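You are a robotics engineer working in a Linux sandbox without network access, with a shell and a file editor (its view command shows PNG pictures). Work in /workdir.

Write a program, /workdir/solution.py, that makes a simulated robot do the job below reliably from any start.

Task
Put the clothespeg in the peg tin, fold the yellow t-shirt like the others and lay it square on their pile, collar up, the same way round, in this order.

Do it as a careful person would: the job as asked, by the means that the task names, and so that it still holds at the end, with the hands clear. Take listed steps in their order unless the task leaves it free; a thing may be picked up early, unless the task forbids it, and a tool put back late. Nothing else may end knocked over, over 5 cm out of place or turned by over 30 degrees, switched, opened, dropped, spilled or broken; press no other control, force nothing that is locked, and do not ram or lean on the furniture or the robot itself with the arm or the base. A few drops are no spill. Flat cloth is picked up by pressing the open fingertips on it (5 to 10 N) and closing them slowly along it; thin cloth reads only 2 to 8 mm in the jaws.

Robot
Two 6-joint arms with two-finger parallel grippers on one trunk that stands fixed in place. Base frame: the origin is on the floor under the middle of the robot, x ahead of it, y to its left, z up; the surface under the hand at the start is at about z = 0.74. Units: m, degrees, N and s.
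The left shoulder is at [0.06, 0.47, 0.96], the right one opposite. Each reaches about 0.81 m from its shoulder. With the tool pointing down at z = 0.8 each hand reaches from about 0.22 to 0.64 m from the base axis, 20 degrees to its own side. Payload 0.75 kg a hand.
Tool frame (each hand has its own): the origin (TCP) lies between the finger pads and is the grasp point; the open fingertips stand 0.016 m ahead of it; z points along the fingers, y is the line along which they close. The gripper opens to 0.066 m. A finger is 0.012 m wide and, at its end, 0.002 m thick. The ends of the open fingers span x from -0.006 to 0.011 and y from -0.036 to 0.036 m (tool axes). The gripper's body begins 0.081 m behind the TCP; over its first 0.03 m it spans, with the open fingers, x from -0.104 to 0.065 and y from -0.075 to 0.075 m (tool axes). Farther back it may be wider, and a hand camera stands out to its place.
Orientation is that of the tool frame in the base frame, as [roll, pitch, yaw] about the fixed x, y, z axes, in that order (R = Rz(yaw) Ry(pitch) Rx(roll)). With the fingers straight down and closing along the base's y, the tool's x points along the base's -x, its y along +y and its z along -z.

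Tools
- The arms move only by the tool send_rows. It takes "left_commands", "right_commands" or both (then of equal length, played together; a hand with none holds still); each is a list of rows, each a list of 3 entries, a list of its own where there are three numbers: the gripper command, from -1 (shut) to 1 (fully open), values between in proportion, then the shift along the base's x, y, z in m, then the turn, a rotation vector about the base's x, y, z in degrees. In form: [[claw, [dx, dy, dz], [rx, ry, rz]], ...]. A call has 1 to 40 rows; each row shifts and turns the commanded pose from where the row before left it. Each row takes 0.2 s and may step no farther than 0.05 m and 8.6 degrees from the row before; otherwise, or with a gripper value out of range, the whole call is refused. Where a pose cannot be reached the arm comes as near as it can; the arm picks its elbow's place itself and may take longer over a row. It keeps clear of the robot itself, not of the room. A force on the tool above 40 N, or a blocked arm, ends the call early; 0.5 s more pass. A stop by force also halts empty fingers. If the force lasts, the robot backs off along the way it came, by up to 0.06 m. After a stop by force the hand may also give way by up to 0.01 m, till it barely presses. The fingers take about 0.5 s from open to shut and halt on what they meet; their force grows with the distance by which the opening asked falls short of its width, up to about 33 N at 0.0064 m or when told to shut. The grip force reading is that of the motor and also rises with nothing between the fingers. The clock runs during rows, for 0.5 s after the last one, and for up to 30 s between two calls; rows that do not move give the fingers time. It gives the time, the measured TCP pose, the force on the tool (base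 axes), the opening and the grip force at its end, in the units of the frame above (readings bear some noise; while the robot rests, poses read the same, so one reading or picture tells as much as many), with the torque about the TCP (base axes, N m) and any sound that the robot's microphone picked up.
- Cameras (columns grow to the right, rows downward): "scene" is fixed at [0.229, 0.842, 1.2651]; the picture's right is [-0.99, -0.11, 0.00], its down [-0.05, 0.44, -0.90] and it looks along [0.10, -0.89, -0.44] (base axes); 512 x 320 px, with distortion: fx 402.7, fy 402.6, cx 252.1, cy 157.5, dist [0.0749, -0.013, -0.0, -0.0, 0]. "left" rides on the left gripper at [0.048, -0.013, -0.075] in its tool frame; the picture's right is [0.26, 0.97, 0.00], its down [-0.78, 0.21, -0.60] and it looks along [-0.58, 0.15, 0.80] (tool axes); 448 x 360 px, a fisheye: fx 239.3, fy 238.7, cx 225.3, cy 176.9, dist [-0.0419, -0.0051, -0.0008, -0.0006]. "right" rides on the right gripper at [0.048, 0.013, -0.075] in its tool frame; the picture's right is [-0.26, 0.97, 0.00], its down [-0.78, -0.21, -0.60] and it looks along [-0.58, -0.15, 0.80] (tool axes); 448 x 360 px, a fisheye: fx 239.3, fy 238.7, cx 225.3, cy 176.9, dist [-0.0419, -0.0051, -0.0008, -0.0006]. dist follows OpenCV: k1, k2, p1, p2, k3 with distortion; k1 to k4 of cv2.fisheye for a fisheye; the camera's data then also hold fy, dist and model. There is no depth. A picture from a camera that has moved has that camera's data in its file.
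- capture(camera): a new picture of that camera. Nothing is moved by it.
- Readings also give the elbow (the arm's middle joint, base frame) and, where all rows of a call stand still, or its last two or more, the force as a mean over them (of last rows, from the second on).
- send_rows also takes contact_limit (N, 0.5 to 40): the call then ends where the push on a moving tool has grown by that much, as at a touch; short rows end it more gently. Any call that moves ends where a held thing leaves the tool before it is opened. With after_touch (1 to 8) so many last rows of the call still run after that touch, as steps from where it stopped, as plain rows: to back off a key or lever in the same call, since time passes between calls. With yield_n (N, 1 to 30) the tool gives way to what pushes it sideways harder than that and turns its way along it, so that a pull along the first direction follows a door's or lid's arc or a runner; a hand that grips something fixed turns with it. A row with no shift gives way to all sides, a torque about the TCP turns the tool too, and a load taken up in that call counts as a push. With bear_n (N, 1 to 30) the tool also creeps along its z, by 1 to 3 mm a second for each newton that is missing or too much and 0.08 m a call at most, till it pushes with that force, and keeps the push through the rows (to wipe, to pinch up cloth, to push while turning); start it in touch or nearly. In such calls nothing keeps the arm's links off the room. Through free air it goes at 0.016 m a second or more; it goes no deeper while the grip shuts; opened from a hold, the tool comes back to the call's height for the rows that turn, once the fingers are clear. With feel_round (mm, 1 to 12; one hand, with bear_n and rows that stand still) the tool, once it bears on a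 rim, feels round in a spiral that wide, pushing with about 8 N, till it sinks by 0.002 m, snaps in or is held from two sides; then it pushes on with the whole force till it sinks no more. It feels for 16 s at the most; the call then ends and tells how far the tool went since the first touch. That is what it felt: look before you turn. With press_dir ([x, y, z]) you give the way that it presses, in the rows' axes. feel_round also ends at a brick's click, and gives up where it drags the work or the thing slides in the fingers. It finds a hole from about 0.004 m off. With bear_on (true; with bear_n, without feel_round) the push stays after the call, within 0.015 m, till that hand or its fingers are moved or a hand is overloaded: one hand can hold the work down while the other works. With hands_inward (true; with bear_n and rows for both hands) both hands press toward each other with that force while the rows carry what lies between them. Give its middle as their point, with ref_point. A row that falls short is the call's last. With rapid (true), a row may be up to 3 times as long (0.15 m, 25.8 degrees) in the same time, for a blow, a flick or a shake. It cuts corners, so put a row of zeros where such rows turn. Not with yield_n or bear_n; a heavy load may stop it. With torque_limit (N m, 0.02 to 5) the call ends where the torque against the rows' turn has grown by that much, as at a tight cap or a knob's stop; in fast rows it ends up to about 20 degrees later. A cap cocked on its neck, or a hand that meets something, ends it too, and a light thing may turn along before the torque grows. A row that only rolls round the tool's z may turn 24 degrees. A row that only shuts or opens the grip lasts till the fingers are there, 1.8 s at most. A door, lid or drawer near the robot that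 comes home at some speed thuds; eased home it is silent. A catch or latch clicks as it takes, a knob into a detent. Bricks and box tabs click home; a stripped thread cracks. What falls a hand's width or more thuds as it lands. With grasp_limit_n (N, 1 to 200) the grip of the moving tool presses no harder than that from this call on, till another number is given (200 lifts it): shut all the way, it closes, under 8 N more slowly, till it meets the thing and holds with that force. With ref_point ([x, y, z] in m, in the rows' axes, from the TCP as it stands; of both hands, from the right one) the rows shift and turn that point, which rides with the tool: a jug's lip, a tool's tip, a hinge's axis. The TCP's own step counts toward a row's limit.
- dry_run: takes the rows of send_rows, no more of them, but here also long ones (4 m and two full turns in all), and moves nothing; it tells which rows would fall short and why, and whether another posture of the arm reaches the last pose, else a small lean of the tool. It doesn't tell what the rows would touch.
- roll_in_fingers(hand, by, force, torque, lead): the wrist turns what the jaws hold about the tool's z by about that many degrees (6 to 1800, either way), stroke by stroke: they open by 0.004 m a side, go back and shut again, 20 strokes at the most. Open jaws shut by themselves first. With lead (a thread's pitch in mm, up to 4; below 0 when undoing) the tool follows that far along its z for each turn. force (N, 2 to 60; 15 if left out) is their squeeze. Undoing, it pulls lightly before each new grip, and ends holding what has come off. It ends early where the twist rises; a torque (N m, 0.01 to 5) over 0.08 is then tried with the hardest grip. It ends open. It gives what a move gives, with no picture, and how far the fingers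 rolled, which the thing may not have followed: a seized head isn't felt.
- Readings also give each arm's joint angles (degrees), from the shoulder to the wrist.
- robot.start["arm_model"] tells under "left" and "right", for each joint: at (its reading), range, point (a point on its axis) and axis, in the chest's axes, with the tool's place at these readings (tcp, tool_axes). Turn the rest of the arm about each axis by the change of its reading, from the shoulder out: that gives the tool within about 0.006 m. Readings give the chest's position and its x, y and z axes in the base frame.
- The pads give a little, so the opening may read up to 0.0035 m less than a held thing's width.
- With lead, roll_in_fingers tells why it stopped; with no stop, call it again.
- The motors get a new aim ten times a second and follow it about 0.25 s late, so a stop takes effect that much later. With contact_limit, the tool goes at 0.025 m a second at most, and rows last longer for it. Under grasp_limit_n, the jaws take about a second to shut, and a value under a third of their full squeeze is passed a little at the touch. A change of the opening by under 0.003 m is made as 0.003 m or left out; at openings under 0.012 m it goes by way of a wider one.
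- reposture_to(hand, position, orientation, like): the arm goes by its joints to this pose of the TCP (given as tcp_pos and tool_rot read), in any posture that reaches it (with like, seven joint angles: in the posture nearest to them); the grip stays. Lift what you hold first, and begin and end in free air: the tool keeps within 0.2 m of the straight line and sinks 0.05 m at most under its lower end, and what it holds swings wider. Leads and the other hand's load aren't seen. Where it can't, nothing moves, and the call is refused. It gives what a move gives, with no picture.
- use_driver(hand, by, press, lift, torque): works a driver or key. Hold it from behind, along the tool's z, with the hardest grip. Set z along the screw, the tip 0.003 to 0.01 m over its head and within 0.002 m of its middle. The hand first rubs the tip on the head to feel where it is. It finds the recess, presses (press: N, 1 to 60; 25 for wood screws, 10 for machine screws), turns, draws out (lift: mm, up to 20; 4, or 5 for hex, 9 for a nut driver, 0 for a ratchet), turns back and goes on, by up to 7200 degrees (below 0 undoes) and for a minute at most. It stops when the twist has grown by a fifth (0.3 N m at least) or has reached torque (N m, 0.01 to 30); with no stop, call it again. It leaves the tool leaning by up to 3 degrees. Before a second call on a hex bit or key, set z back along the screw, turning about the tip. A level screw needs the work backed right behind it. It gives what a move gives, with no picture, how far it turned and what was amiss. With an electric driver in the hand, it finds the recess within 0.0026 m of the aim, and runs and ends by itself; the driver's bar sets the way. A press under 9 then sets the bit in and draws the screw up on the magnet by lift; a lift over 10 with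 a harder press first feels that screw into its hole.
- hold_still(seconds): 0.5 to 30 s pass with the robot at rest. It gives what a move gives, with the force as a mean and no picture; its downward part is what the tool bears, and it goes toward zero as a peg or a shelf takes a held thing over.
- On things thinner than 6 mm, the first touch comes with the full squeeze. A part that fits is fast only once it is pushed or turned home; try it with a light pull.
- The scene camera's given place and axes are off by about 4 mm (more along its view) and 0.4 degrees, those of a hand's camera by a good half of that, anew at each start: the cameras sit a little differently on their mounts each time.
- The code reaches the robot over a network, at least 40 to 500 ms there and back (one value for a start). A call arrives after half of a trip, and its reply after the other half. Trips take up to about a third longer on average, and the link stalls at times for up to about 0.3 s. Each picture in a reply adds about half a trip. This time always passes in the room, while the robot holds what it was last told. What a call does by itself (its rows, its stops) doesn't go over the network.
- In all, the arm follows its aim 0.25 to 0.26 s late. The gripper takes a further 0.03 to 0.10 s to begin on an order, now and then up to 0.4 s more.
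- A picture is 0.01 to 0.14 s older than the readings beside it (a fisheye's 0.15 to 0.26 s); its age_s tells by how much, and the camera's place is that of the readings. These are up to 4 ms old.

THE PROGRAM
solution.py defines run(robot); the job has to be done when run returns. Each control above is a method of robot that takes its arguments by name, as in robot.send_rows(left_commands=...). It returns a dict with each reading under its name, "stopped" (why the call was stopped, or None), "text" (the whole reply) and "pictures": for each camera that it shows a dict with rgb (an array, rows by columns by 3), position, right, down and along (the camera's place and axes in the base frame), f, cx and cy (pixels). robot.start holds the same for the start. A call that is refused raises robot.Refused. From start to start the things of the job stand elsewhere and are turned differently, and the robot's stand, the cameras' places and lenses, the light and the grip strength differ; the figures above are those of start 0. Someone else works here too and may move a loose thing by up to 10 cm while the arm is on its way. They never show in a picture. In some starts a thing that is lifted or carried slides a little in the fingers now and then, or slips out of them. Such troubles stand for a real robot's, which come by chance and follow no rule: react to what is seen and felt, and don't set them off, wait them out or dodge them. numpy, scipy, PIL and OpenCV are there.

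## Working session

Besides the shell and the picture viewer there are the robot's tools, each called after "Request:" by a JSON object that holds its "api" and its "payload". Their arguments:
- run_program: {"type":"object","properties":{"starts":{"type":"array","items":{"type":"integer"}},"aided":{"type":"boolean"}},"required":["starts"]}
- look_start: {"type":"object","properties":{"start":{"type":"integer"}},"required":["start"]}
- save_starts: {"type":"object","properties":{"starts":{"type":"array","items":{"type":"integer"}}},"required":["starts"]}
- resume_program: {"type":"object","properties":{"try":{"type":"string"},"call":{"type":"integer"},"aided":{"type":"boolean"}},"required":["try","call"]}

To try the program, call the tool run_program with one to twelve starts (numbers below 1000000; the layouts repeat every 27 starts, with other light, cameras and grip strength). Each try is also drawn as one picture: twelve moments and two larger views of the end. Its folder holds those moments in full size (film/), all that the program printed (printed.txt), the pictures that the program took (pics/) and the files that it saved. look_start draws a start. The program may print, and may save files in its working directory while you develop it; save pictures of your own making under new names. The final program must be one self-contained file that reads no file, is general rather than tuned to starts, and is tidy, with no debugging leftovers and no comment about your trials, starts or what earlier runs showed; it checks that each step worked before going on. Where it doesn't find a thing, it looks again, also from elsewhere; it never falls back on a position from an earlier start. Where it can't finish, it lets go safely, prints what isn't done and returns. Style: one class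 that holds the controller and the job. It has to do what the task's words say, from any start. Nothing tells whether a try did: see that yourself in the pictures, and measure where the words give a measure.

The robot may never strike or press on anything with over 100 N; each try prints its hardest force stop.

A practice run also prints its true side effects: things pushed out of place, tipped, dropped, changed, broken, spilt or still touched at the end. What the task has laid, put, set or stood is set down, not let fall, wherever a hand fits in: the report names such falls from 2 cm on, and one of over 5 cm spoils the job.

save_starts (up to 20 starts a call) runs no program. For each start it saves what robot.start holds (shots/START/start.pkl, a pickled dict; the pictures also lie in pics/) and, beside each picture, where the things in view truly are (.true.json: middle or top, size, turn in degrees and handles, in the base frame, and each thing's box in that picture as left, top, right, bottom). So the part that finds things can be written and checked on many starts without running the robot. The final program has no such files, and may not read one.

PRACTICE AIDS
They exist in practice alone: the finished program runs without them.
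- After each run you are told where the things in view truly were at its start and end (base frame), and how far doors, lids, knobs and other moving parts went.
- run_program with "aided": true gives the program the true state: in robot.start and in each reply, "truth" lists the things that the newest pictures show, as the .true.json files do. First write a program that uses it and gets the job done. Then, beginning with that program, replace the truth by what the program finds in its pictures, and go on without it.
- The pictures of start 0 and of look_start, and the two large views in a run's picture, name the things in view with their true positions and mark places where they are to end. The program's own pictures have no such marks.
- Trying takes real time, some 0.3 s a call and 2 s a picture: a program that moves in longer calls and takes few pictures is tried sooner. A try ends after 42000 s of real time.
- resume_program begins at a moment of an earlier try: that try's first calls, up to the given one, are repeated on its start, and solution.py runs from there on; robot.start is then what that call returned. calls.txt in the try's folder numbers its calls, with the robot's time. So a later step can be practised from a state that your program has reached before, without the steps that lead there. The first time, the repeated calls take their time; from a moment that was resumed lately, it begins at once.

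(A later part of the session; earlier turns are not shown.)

```bash
cd /workdir; cat dev/core.py
```

```text
from types import SimpleNamespace

import cv2
import numpy as np
from scipy import ndimage
from scipy.optimize import least_squares
from scipy.spatial.transform import Rotation

TABLE = 0.74
SIDE = {"left": 1, "right": -1}
OTHER = {"left": "right", "right": "left"}
UPPER_ARM, FOREARM, HAND, ELBOW_BEND = 0.3058, 0.3, 0.1997, np.radians(11.27)
FINGERTIP = 0.016
REACH = 0.594
DOWN = np.diag([-1.0, 1.0, -1.0])
FLANGE = np.array([[0, 0, 1.0], [0, 1, 0], [-1, 0, 0]])
OPEN, SHUT = 1.0, -1.0
HAND_BALLS = np.array([[0, y, -0.096, 0.023] for y in np.linspace(-0.06, 0.06, 6)]
                      + [[0, 0, -0.13, 0.033], [0, 0, -0.165, 0.033], [-0.05, 0, -0.115, 0.022], [-0.082, 0, -0.118, 0.03],
                         [0.05, 0, -0.08, 0.022], [0, 0, -0.055, 0.03], [0, 0, -0.015, 0.02]])

CELL = 0.004
MAP_X, MAP_Y = np.meshgrid(np.arange(0.12, 1.0, CELL), np.arange(-0.8, 0.9, CELL), indexing="ij")
MAP = np.stack([MAP_X, MAP_Y], -1)


# ---------------------------------------------------------------- geometry

def wrap(angle, period=360):
    return (angle + period / 2) % period - period / 2


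def unit(v):
    return np.asarray(v, float) / (np.linalg.norm(v) + 1e-12)


def bearing(v):
    return np.degrees(np.arctan2(v[1], v[0]))


def toward(angle):
    return np.array([np.cos(np.radians(angle)), np.sin(np.radians(angle))])


def at(xy, z):
    xy = np.asarray(xy, float)[..., :2]
    return np.concatenate([xy, np.full(xy.shape[:-1] + (1,), z)], -1)


def about(axis, radians):
    c, s, i, j = np.cos(radians), np.sin(radians), (axis + 1) % 3, (axis + 2) % 3
    R = np.eye(3)
    R[i, i], R[i, j], R[j, i], R[j, j] = c, -s, s, c
    return R


def leaning(lean, azimuth):
    """The rotation that swings a downward tool's tip toward the azimuth."""
    return Rotation.from_rotvec(np.radians(lean) * at(toward(azimuth - 90), 0)).as_matrix()


def tool(yaw=0, lean=0, azimuth=None):
    """A downward tool whose camera looks toward yaw; its jaws close across that."""
    return leaning(lean, yaw if azimuth is None else azimuth) @ about(2, np.radians(yaw)) @ DOWN


# ---------------------------------------------------------------- the arms

def shoulder(hand):
    return np.array([0.06, 0.47 * SIDE[hand], 0.96])


def heading(hand, p):
    return bearing(np.asarray(p)[:2] - shoulder(hand)[:2])


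def forward(hand, q):
    s = SIDE[hand]
    waist = about(2, -s * q[0])
    fore = waist @ about(1, q[1] + q[2] - np.pi / 2)
    wrist = fore @ about(0, -s * q[3]) @ about(1, q[4]) @ about(0, -s * q[5])
    elbow = shoulder(hand) + (waist @ about(1, q[1] + ELBOW_BEND))[:, 2] * UPPER_ARM
    return elbow + fore[:, 0] * FOREARM + wrist[:, 0] * HAND, wrist @ FLANGE


def inverse(hand, p, R):
    s = SIDE[hand]
    w = p - R[:, 2] * HAND - shoulder(hand)
    d = np.linalg.norm(w)
    waist = np.arctan2(w[1], w[0])
    rise = np.arccos(np.clip((UPPER_ARM**2 + d * d - FOREARM**2) / (2 * UPPER_ARM * d), -1, 1))
    inner = np.arccos(np.clip((UPPER_ARM**2 + FOREARM**2 - d * d) / (2 * UPPER_ARM * FOREARM), -1, 1))
    q1 = np.arctan2(np.hypot(w[0], w[1]), w[2]) - rise - ELBOW_BEND
    q2 = np.pi - inner + ELBOW_BEND
    M = (about(2, waist) @ about(1, q1 + q2 - np.pi / 2)).T @ R @ FLANGE.T
    return np.array([-s * waist, q1, q2, -s * np.arctan2(M[1, 0], -M[2, 0]),
                     np.arccos(np.clip(M[0, 0], -1, 1)), -s * np.arctan2(M[0, 1], M[0, 2])])


def strain(hand, p, R):
    """Above zero where the pose lies beyond the arm's reach or the wrist's bend."""
    q = np.degrees(inverse(hand, p, R))
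    stretch = np.linalg.norm(p - R[:, 2] * HAND - shoulder(hand)) - REACH
    return max(stretch, (q[4] - 120) * 0.003, (q[1] - 67) * 0.0015)


def hull(hand, p, R):
    """Balls (x, y, z, radius) that cover a hand and its forearm."""
    q = inverse(hand, p, R)
    elbow = shoulder(hand) + (about(2, -SIDE[hand] * q[0]) @ about(1, q[1] + ELBOW_BEND))[:, 2] * UPPER_ARM
    forearm = np.linspace(p - R[:, 2] * HAND, elbow, 8)
    return np.r_[np.c_[HAND_BALLS[:, :3] @ R.T + p, HAND_BALLS[:, 3]], np.c_[forearm, np.full(8, 0.033)]]


def clearance(a, b):
    return np.min(np.linalg.norm(a[:, None, :3] - b[:, :3], axis=-1) - a[:, None, 3] - b[:, 3])


def within_reach(hand, p, R):
    """The pose, leaned outward by as little as reach asks, and drawn in if that is not enough."""
    if strain(hand, p, R) <= 0:
        return p, R
    azimuth, offset = heading(hand, p), p - shoulder(hand)
    present = np.degrees(np.arctan2(R[:2, 2] @ toward(azimuth), -R[2, 2]))
    low, high = 0, max(0, np.degrees(np.arctan2(np.hypot(*offset[:2]), -offset[2])) - 26 - present)
    for _ in range(9):
        middle = (low + high) / 2
        low, high = (low, middle) if strain(hand, p, leaning(middle, azimuth) @ R) <= 0 else (middle, high)
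    R = leaning(high, azimuth) @ R
    for _ in range(40):
        excess = strain(hand, p, R)
        if excess <= 1e-4:
            break
        p = p - at(toward(azimuth), 0) * excess
    return p, R


# ---------------------------------------------------------------- pictures

def picture(data):
    u, _, v = np.linalg.svd(np.array([data["right"], data["down"], data["along"]], float).T)
    return SimpleNamespace(
        rgb=np.asarray(data["rgb"]), position=np.array(data["position"], float), R=u @ v,
        focal=np.array([data["f"], data.get("fy", data["f"])]), centre=np.array([data["cx"], data["cy"]]),
        dist=np.array(data.get("dist", np.zeros(5)), float), fisheye=data.get("model") == "fisheye")


def distortion(pic, t):
    k, t2 = pic.dist, np.minimum(t * t, 2.2)
    if pic.fisheye:
        return 1 + t2 * (k[0] + t2 * (k[1] + t2 * (k[2] + t2 * k[3])))
    return 1 + t2 * (k[0] + t2 * (k[1] + t2 * k[4]))


def project(pic, points):
    c = (points - pic.position) @ pic.R
    r = np.hypot(c[..., 0], c[..., 1]) + 1e-12
    t = np.arctan2(r, c[..., 2]) if pic.fisheye else r / np.maximum(c[..., 2], 1e-3)
    return c[..., :2] * (t * distortion(pic, t) / r)[..., None] * pic.focal + pic.centre


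def rays(pic, pixels):
    xy = (pixels - pic.centre) / pic.focal
    d = np.hypot(xy[..., 0], xy[..., 1]) + 1e-12
    t = d
    for _ in range(10):
        t = d / distortion(pic, t)
    t = t if pic.fisheye else np.arctan(t)
    return np.concatenate([xy * (np.sin(t) / d)[..., None], np.cos(t)[..., None]], -1) @ pic.R.T


def on_level(origin, directions, z):
    return (origin + directions * (z - origin[2]) / np.minimum(directions[..., 2:], -1e-6))[..., :2]


def rectify(pic, image, z, grid=MAP):
    """The image as seen from straight above, for what lies at height z."""
    uv = project(pic, at(grid, z)).astype(np.float32)
    return cv2.remap(np.asarray(image, np.float32), uv[..., 0], uv[..., 1], cv2.INTER_LINEAR)


def table_pixels(pic):
    rgb = cv2.GaussianBlur(pic.rgb.astype(np.float32), (0, 0), 1.2)
    light = rgb.sum(2) + 1
    blue = (rgb[..., 2] - rgb[..., 0]) / light
    sure = (blue > 0.06) & (light > 150)
    if not sure.any():
        return sure
    return (blue > 0.55 * np.median(blue[sure])) & (light > 0.55 * np.median(light[sure]))


def table_grain(pic):
    """The table top's mottling on the map, and where it is seen."""
    sight = at(MAP, TABLE) - pic.position
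    sight /= np.linalg.norm(sight, axis=-1, keepdims=True)
    seen = rectify(pic, ndimage.binary_erosion(table_pixels(pic), iterations=3), TABLE) > 0.99
    seen = (seen & (sight @ pic.R[:, 2] > 0.45) & (sight[..., 2] < -0.33)).astype(np.float32)
    grey = np.log(cv2.GaussianBlur(pic.rgb.astype(np.float32), (0, 0), 0.8) @ np.float32([0.45, 0.4, 0.15]) + 5)
    grey = rectify(pic, grey, TABLE) * seen
    fine, coarse = (cv2.GaussianBlur(grey, (0, 0), s) / (cv2.GaussianBlur(seen, (0, 0), s) + 1e-4) for s in (0.9, 3))
    grain = (fine - coarse) * seen
    spread = 1.48 * np.median(abs(grain[seen > 0])) + 1e-6 if seen.any() else 1
    return np.clip(grain / spread, -2.5, 2.5).astype(np.float32), seen


def match_grain(first, second, search, half=14, stride=12):
    """Pairs of map points at which two pictures show the same patch of the table."""
    (a, seen_a), (b, seen_b) = first, second
    size, pad = 2 * half + 1, half + search
    usable = (cv2.blur(seen_a, (size, size)) > 0.6) & (cv2.blur(seen_b, (size, size)) > 0.4)
    a, b, pairs = np.pad(a, half), np.pad(b, pad), []
    for i, j in np.argwhere(usable[::stride, ::stride]) * stride:
        score = cv2.matchTemplate(b[i:i + 2 * pad + 1, j:j + 2 * pad + 1], a[i:i + size, j:j + size], cv2.TM_CCORR)
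        _, best, _, (v, u) = cv2.minMaxLoc(score)
        if not (0 < u < 2 * search and 0 < v < 2 * search) or best < 0.2 * size**2:
            continue
        before, after = score[[u - 1, u], [v, v - 1]], score[[u + 1, u], [v, v + 1]]
        shift = np.array([u, v]) - search + 0.5 * (before - after) / (before + after - 2 * best - 1e-6)
        score[max(0, u - 3):u + 4, max(0, v - 3):v + 4] = 0
        if score.max() < 0.72 * best:
            pairs.append([MAP[i, j], MAP[i, j] + shift * CELL])
    return np.reshape(pairs, (-1, 2, 2))


class Base:
    def __init__(self, robot):
        self.robot, self.state = robot, robot.start
        self.error = {"left": np.zeros(12), "right": np.zeros(12), "scene": np.zeros(6)}
        self.mount, self.command, self.aim = {}, {}, {}
        for hand in SIDE:
            p, R = forward(hand, self.joints(hand))
            pic = picture(robot.start["pictures"][hand] if hand in robot.start.get("pictures", {})
                          else robot.capture(camera=hand)["pictures"][hand])
            self.mount[hand] = (R.T @ (pic.position - p), R.T @ pic.R)
            self.aim[hand] = SimpleNamespace(grip=OPEN)
            self.resync(hand)

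    # ------------------------------------------------------------ moving

    def joints(self, hand):
        return np.radians(np.delete(self.state[hand + "_joint angles"], 2))

    def pose(self, hand):
        """Where the tool truly is."""
        return forward(hand, self.joints(hand) + self.error[hand][:6])

    def width(self, hand):
        return self.state[hand + "_gripper_width"]

    def resync(self, hand):
        self.command[hand] = forward(hand, self.joints(hand))
        self.aim[hand].p, self.aim[hand].R = self.pose(hand)

    def leg_rows(self, hands, leg):
        """Rows for one straight leg, spaced evenly within the limits of a row."""
        shares, paths, grips = np.linspace(0, 1, 25), {}, {}
        for hand in hands:
            aim, goal = self.aim[hand], leg.get(hand, {})
            p, R, grip = np.asarray(goal.get("p", aim.p), float), goal.get("R", aim.R), goal.get("grip", aim.grip)
            roll = [inverse(hand, *within_reach(hand, *pose))[5] for pose in ((aim.p, aim.R), (p, R))]
            spin = -SIDE[hand] * (roll[1] - roll[0]) if abs(roll[1] - roll[0]) > 1.5 else 0
            turn = Rotation.from_matrix(R @ about(2, -spin) @ aim.R.T).as_rotvec()
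            paths[hand] = (aim.p, p - aim.p, aim.R, turn, spin)
            grips[hand] = (aim.grip if leg.get("gently") else grip, grip)
            aim.p, aim.R, aim.grip = p, R, grip

        def commanded(hand, share):
            p, shift, R, turn, spin = paths[hand]
            R = Rotation.from_rotvec(turn * share).as_matrix() @ R @ about(2, spin * share)
            return forward(hand, inverse(hand, *within_reach(hand, p + shift * share, R)) - self.error[hand][:6])

        def steps(hand, shares):
            poses = [self.command[hand]] + [commanded(hand, share) for share in shares[1:]]
            turns = Rotation.from_matrix([b[1] @ a[1].T for a, b in zip(poses, poses[1:])]).as_rotvec(degrees=True)
            return np.diff([p for p, _ in poses], axis=0), turns, poses[-1]

        def load(shifts, turns, _):
            return np.maximum(np.linalg.norm(shifts, axis=1) / leg.get("step", 0.047), np.linalg.norm(turns, axis=1) / 8.2)

        effort = np.r_[0, np.cumsum(np.max([load(*steps(hand, shares)) for hand in hands], axis=0) + 1e-6)]
        count = max(leg.get("rows", 1), int(np.ceil(effort[-1] - 0.01)))
        spaced = np.interp(np.linspace(0, effort[-1], count + 1), effort, shares)
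        moves = {hand: steps(hand, spaced) for hand in hands}
        rows = {hand: [] for hand in hands}
        for i in range(count):
            parts = max(int(max(np.linalg.norm(m[0][i]) / (leg.get("step", 0.047) + 0.0029),
                                np.linalg.norm(m[1][i]) / 8.55)) + 1 for m in moves.values())
            for hand, (shifts, turns, _) in moves.items():
                grip = np.interp(i + 1, [0, count], grips[hand])
                rows[hand] += [[float(grip), (shifts[i] / parts).tolist(), (turns[i] / parts).tolist()]] * parts
        for hand in hands:
            self.command[hand] = moves[hand][2]
        return rows

    def move(self, *legs, **options):
        """Play legs of the form {hand: {p, R, grip}, step, rows, gently}; tell whether all of it ran."""
        hands = [hand for hand in SIDE if any(hand in leg for leg in legs)]
        parts = [self.leg_rows(hands, leg) for leg in legs]
        rows = {hand: [row for part in parts for row in part[hand]] for hand in hands}
        for first in range(0, len(rows[hands[0]]), 40):
            self.state = self.robot.send_rows(**{h + "_commands": rows[h][first:first + 40] for h in hands}, **options)
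            if self.state["stopped"] or "out of reach" in self.state["text"]:
                for hand in hands:
                    self.resync(hand)
                return False
        return True

    # ------------------------------------------------------------ seeing

    def place_camera(self, pic, error=None):
        """Set a picture's true viewpoint from its read one and the camera's errors."""
        e = self.error[pic.name] if error is None else error
        slip = Rotation.from_rotvec(e[-3:]).as_matrix()
        if pic.name == "scene":
            pic.position, pic.R = pic.read[0] + e[:3], pic.read[1] @ slip
        else:
            p, R = forward(pic.name, pic.read + e[:6])
            offset, axes = self.mount[pic.name]
            pic.position, pic.R = p + R @ (offset + e[6:9]), R @ axes @ slip
        return pic

    def adopt(self, name, data):
        pic = picture(data)
        pic.name, pic.read = name, (pic.position, pic.R)
        if name != "scene":
            offset, axes = self.mount[name]
            R = pic.R @ axes.T
            pic.read = inverse(name, pic.position - R @ offset, R)
        return self.place_camera(pic)

    def shoot(self, name):
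        return self.adopt(name, self.robot.capture(camera=name)["pictures"][name])

    def calibrate(self, pics):
        """Find the joints' and cameras' errors that make all pictures agree on the table's mottling."""
        arm = np.r_[np.radians([1.5, 0.7, 0.7, 4, 1.5, 3]), [0.0025] * 3, np.radians([0.2] * 3)]
        spread = np.r_[arm, arm, [0.005] * 3, np.radians([0.4] * 3)]
        parts = {"left": slice(0, 12), "right": slice(12, 24), "scene": slice(24, 30)}
        scaled = np.concatenate([self.error[name] for name in parts]) / spread
        agreeing = 0
        for search, tolerances in ((24, (0.03, 0.01, 0.004)), (8, (0.004,)), (4, (0.003,))):
            grains, owners, sights = [table_grain(pic) for pic in pics], [], []
            for i in range(len(pics)):
                for j in range(i):
                    for pair in match_grain(grains[i], grains[j], search):
                        owners.append((i, j))
                        sights.append([(at(xy, TABLE) - pics[k].position) @ pics[k].R for xy, k in zip(pair, (i, j))])
            if len(owners) < 30:
                return False
            owners, sights = np.array(owners), np.array(sights)

            def gaps(x):
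                for pic in pics:
                    self.place_camera(pic, (x * spread)[parts[pic.name]])
                origins = np.array([pic.position for pic in pics])[owners]
                lines = np.einsum("nkij,nkj->nki", np.array([pic.R for pic in pics])[owners], sights)
                points = origins + lines * (TABLE - origins[..., 2:]) / lines[..., 2:]
                return (points[:, 0] - points[:, 1])[:, :2]

            for tolerance in np.repeat(tolerances, 2):
                weight = 1 / np.sqrt(tolerance**2 + np.sum(gaps(scaled)**2, 1))[:, None] / np.sqrt(1 + len(owners) / 200)
                scaled = least_squares(lambda x: np.r_[(gaps(x) * weight).ravel(), x], scaled, max_nfev=4).x
            agreeing = np.mean(np.linalg.norm(gaps(scaled), axis=1) < 0.005)
        self.error = {name: (scaled * spread)[part] for name, part in parts.items()}
        return agreeing > 0.6
```

```bash
cd /workdir; cat dev/exp2.py
```

```text
from exp import *
def hinge(v): return np.maximum(v,0)
def stance(tips,yaws,give=(20,25,6),seed=None):
    """Tool orientations near the wished ones that are in reach and keep the hands clear of each other and of the stand."""
    hands=list(tips)
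    def poses(x):
        out={}
        for h,(twist,along,across) in zip(hands,x.reshape(-1,3)):
            yaw=yaws[h]; R=leaning(across,yaw+90)@tool(yaw+twist,along,yaw); out[h]=(np.asarray(tips[h])-R[:,2]*FINGERTIP,R)
        return out
    def faults(x):
        P=poses(x); B={h:hull(h,*P[h]) for h in hands}; f=[]
        for h in hands:
            b=B[h]; q=np.degrees(inverse(h,*P[h]))
            p,R=P[h]; f+=[np.linalg.norm(p-R[:,2]*HAND-shoulder(h))-REACH+0.003,(q[4]-118)*0.002,(q[1]-66)*0.0015,(22-q[4])*0.001,(abs(q[5])-168)*0.001,
                0.015-np.min(np.hypot(hinge(b[:,0]-0.2),hinge(b[:,2]-0.83))-b[:,3]),TABLE+0.012-np.min((b[:,2]-b[:,3])[:11])]
        if len(hands)==2: f.append(0.018-clearance(*B.values()))
        return hinge(np.array(f))
    w=np.tile(give,len(hands)); x=np.zeros(3*len(hands)) if seed is None else seed
    for soft in (0.01,0.003,0.001):
        x=least_squares(lambda x:np.r_[(x-100)/w,faults(x-100)/soft],x+100,x_scale=10,diff_step=2e-3,max_nfev=15).x-100
    return {h:dict(p=p,R=R) for h,(p,R) in poses(x).items()},x,faults(x).max()
def near_yaw(h,p,closing): az=heading(h,p); return az+wrap(closing-90-az,180)
class Exp2(Exp):
    def tips(s,h): return s.aim[h].p+s.aim[h].R[:,2]*FINGERTIP
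    def grab(s,pts,yaws,opening=0.045,press=0.007,z=TABLE,give=(20,25,5)):
        st,x,f=stance({h:at(pts[h],z) for h in pts},yaws,give); s.say('   stance',x.round().tolist(),round(f,4)); s.seed=x
        s.pinch({h:(pts[h],st[h]['R']) for h in pts},opening=opening,press=press,z=z)
    def path(s,*way,give=(25,25,20),**kw):
        legs=[]
        for tips,yaws in way:
            st,s.seed,f=stance(tips,yaws,give,s.seed); legs.append({**st,**kw})
            if f>0.002: s.say('   stance fault',round(f,4),s.seed.round().tolist(),tips)
        return s.move(*legs)
    def letgo(s,w=0.03,up=0.08):
        s.move({h:dict(grip=grip_for(w)) for h in SIDE},{h:dict(p=s.aim[h].p+[0,0,up]) for h in SIDE})
    def roles(s,a): return ('left','right',1) if np.sin(np.radians(a))>0 else ('right','left',-1)
    def flip(s,o,a,hem_y,xc=0.52,sleeve=(0.33,0.205),opening=0.04):
        k=1 if toward(a+90)[0]<0 else -1; top,hem,d=s.roles(a)
        P={top:np.array(sleeve),hem:np.array([0.02,0.14])}; pts={h:placed(P[h]*[1,k],o,a) for h in SIDE}
        s.grab(pts,{h:near_yaw(h,pts[h],a+90) for h in SIDE},opening)
        hold={h:P[h][1]-opening/2+0.008 for h in SIDE}; y={h:hem_y+d*P[h][0] for h in SIDE}; yaws={'left':-90,'right':90}
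        def hang(x,drop,spread=0.008): return {h:np.array([x,y[h]+spread*SIDE[h],TABLE+0.25+hold[h]+drop]) for h in SIDE},yaws
        s.tag('lift'); s.seed=None; x0=xc-0.25
        s.move({h:dict(p=at(s.aim[h].p,0.85)) for h in SIDE})
        s.path(hang(0.40,0.06,-0.005),hang(x0,0.04)); s.shoot('scene'); s.report()
        s.tag('lay')
        s.path(hang(x0,0.0),hang(x0+0.15,-0.14),hang(x0+0.31,-0.29),({h:np.array([xc+hold[h]-0.008,y[h]+0.005*SIDE[h],TABLE+0.025]) for h in SIDE},yaws))
        s.letgo(0.04)
    def profile(s,o,a):
        Q=(MAP[s.mask]-o)@about(2,np.radians(a))[:2,:2]
        rows=[(u,Q[abs(Q[:,0]-u)<0.006,1]) for u in (0.02,0.1,0.19,0.28,0.34,0.38)]
        s.say('   profile',np.percentile(Q[:,0],[0.2,99.8]).round(3),[(u,round(v.min(),3),round(v.max(),3)) for u,v in rows if len(v)]); return Q
    def strip(s,o,a,hem_y,near=0.31,opening=0.05,over=0.02):
        k=1 if toward(a+90)[0]<0 else -1; top,hem,d=s.roles(a)
        U={top:0.383,hem:0.02}; pts={h:placed([U[h],0.093*k],o,a) for h in SIDE}
        s.grab(pts,{h:near_yaw(h,pts[h],a+90) for h in SIDE},opening,press=0.008)
        y={h:hem_y+d*U[h] for h in SIDE}; yaws={'left':-90,'right':90}; far=near+0.186
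        def line(x,z,spread=0.007): return {h:np.array([x,y[h]+spread*SIDE[h],TABLE+z]) for h in SIDE},yaws
        s.tag('lift'); s.seed=None
        s.move({h:dict(p=at(s.aim[h].p,0.85)) for h in SIDE})
        s.path(line(far-0.13,0.39,0.002),line(far-0.142,0.36)); s.shoot('scene'); s.report()
        s.tag('drape'); s.path(line(far-0.135,0.325),line(far+0.003,0.192),step=0.035); s.shoot('scene'); s.report()
        s.path(line(far-0.09,0.12),line(near+0.008,0.016),step=0.035); s.shoot('scene')
        s.letgo(0.03)
    def pile(s):
        s.tag('pile'); g=s.T.get('folded green t-shirt',{'centre':[0.42,-0.3]})['centre']
        s.move({'right':dict(p=[0.38,g[1],1.08],R=tool(0),grip=1)}); s.shoot('right'); s.shoot('scene')
        s.say('   pile',*[(s.T[n]['centre'],s.T[n]['yaw']+90) for n in('folded green t-shirt','folded blue t-shirt')])
        g=s.T['folded green t-shirt']; return np.array(g['centre'][:2]),g['yaw']+90
    def push(s,C,b,C2,b2,k):
        h='right'; d=unit(C2-C); n=toward(b+90*k); off=np.clip(-0.095*(d@toward(b))/max(d@n,0.5),-0.05,0.05)
        def pose(t,back=0,z=0.764):
            c=C+(C2-C)*t; a=b+(b2-b)*t; return {h:dict(p=at(c-toward(a+90*k)*(0.103+back)+toward(a)*off,z),R=tool(a+90),grip=1)}
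        s.tag('push'); s.move(pose(0,0.035,0.87),pose(0,0.035),*[{**pose(t),'step':0.02} for t in np.linspace(0,1,5)],pose(1,0.03),pose(1,0.03,0.9))
    def strip_frame(s):
        (cy,cx),(w,l),ang=cv2.minAreaRect(MAP[s.mask][:,::-1].astype(np.float32)); 
        P=MAP[s.mask]; v=np.linalg.svd(P-P.mean(0),full_matrices=False)[2][0]; a=90+wrap(bearing(v)-90,180)
        Q=P@about(2,np.radians(a))[:2,:2]; hi=np.percentile(Q[:,0],99.8); lo=np.percentile(Q[:,0],0.2)
        v=Q[abs(Q[:,0]-(hi-0.229))<0.02,1]; s.say('   strip',round(a),lo,hi,v.min(),v.max())
        return placed([hi-0.42,(v.min()+v.max())/2],0,a),a,v.max()-v.min()
    def pinch(s,goals,opening=0.06,press=0.007,z=TABLE,rows=3):
        shift=getattr(s,'shift',None) or {h:np.zeros(3) for h in goals}; s.shift=None
        tip=lambda h,d: at(goals[h][0],z+d)-goals[h][1][:,2]*FINGERTIP
        s.tag('hover'); s.move({h:dict(p=tip(h,0.11)-shift[h],R=goals[h][1],grip=grip_for(opening)) for h in goals},{h:dict(p=tip(h,0.045)-shift[h]) for h in goals})
        miss={h:np.clip(s.pose(h)[0]-tip(h,0.045)+shift[h],-0.015,0.015)*[1,1,0]+at(toward(heading(h,goals[h][0])),0)*0.003 for h in goals}
        s.tag('pinch'); s.move({h:dict(p=tip(h,0.002)-miss[h]-shift[h]) for h in goals},{h:dict(p=tip(h,0.002-press)-miss[h]-shift[h]) for h in goals},
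              {**{h:dict(p=tip(h,-0.001-press)-miss[h],grip=-1) for h in goals},'rows':rows,'gently':True})
    def carry(s,M,a,w,C,b,top,kind,length=0.226):
        """M: middle of the fold; a: where the collar points."""
        half=w/2-0.02; opening={'edge':0.056,'pleat':0.064,'fold':0.056}[kind]
        def pair(c,a,z,more=0): return {h:at(c+toward(a+90)*(half+more)*SIDE[h],z) for h in SIDE},{h:a+s.roll0[h] for h in SIDE}
        s.roll0={h:{'edge':0,'fold':90,'pleat':-90*np.sign(a)}[kind] for h in SIDE}
        pts,yaws=pair(M,a,0)
        s.grab({h:pts[h][:2] for h in SIDE},yaws,opening,0.009,z=TABLE+0.002,give=(20,25,8))
        if min(s.width(h) for h in SIDE)<0.0012: s.say('EMPTY'); s.letgo(); s.look('empty'); return False
        s.tag('raise'); hang=length-0.012*(kind!='edge'); up=top+hang+0.045
        s.path(pair(M,a,0.79),pair(M,a,0.86,0.004)); s.shoot('scene'); s.path(pair(M,a,up,0.004)); s.shoot('scene'); s.report()
        far=C+toward(b)*0.115; s.tag('turn')
        s.path(*[pair(M+(far-M)*t,a+(b-a)*t,up,0.004) for t in (0.25,0.5,0.75,1)]); s.shoot('scene'); s.report()
        s.tag('down')
        s.path(*[pair(far-toward(b)*d,b,top+z,0.004) for d,z in((-0.005,hang+0.01),(0.07,hang-0.05),(0.15,hang-0.135),(hang,0.028))],step=0.03); s.shoot('scene'); s.report()
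        s.move({h:dict(grip=grip_for(0.025)) for h in SIDE},{h:dict(p=s.aim[h].p+[0,0.01*SIDE[h],0.06]) for h in SIDE},{h:dict(p=s.aim[h].p+[0.02,0.06*SIDE[h],0.16]) for h in SIDE}); return True
    def bundle(s,z):
        m=shirt_mask(s.pics,z); P=MAP[m]; lo,hi=np.percentile(P,0.3,0),np.percentile(P,99.7,0)
        near=P[P[:,0]<lo[0]+0.04]; s.say('   bundle',lo,hi,hi-lo,m.sum()*CELL**2)
        return np.array([np.percentile(P[:,0],2),(near[:,1].min()+near[:,1].max())/2]),np.ptp(near[:,1])
    def halve(s,M,a,w,way,opening=0.064):
        half=w/2-0.02
        def pair(d,z,more=0.003): return {h:at(M+toward(a)*d+toward(a+90)*(half+more)*SIDE[h],TABLE+z) for h in SIDE},{h:0 for h in SIDE}
        pts,yaws=pair(0,0,0)
        s.grab({h:pts[h][:2] for h in SIDE},yaws,opening,0.009,z=TABLE+0.002,give=(20,25,8))
        if min(s.width(h) for h in SIDE)<0.0012: s.say('EMPTY'); s.letgo(); return False
        for part in way:
            s.tag('halve'); s.path(*[pair(*p) for p in part],step=0.035); s.shoot('scene'); s.report()
        s.move({h:dict(grip=grip_for(0.025)) for h in SIDE},{h:dict(p=s.aim[h].p+[0,0,0.07]) for h in SIDE},{h:dict(p=s.aim[h].p+[0,0.08*SIDE[h],0.18]) for h in SIDE}); return True
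    def wide(s,o,a,end,half=0.118,line=0.198):
        M=placed([line,0],o,a)
        def pair(c,z,more=0.004): return {h:at(np.array(c)+toward(a-90)*(half+more)*SIDE[h],TABLE+z) for h in SIDE},{h:a-90 for h in SIDE}
        pts,yaws=pair(M,0,0); s.grab({h:pts[h][:2] for h in SIDE},yaws,0.055,0.008,give=(20,25,5))
        if min(s.width(h) for h in SIDE)<0.0012: s.say('EMPTY'); s.letgo(); return False
        e=np.array(end); u=toward(a); s.tag('wide'); s.path(pair(M,0.08),pair(e+u*0.16,0.27),pair(e+u*0.21,0.25)); s.shoot('scene'); s.report()
        s.path(pair(e+u*0.21,0.215),pair(e+u*0.13,0.155),pair(e+u*0.05,0.075),pair(e,0.022),step=0.035); s.shoot('scene')
        s.letgo(0.025); return True
    def tuck(s,o,a,U,near=0.32,opening=0.06,top=TABLE):
        k=1 if toward(a+90)[0]<0 else -1
        pts={h:placed([U[h],0.093*k],o,a) for h in SIDE}
        for press in (0.009,0.013):
            s.grab(pts,{h:near_yaw(h,pts[h],a+90) for h in SIDE},opening,press=press,z=TABLE+0.002)
            if min(s.width(h) for h in SIDE)>0.005: break
            s.letgo(0.06,0.05)
        else: s.grab(pts,{h:near_yaw(h,pts[h],a+90) for h in SIDE},opening,press=0.011,z=TABLE+0.002)
        y={h:pts[h][1] for h in SIDE}; yaws={'left':-90,'right':90}; far=near+0.186
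        def line(x,z,spread=0.005): return {h:np.array([x,y[h]+spread*SIDE[h],top+z]) for h in SIDE},yaws
        s.tag('tuck'); s.seed=None
        s.move({h:dict(p=at(s.aim[h].p,0.85)) for h in SIDE})
        s.path(line(far-0.13,0.39,0.002),line(far-0.142,0.36)); s.shoot('scene'); s.report()
        s.path(line(far-0.135,0.325),line(far+0.0,0.195),step=0.035); s.shoot('scene'); s.report()
        s.path(line(far-0.09,0.125),line(near+0.008,0.026),step=0.035); s.shoot('scene')
        s.letgo(0.03)
```

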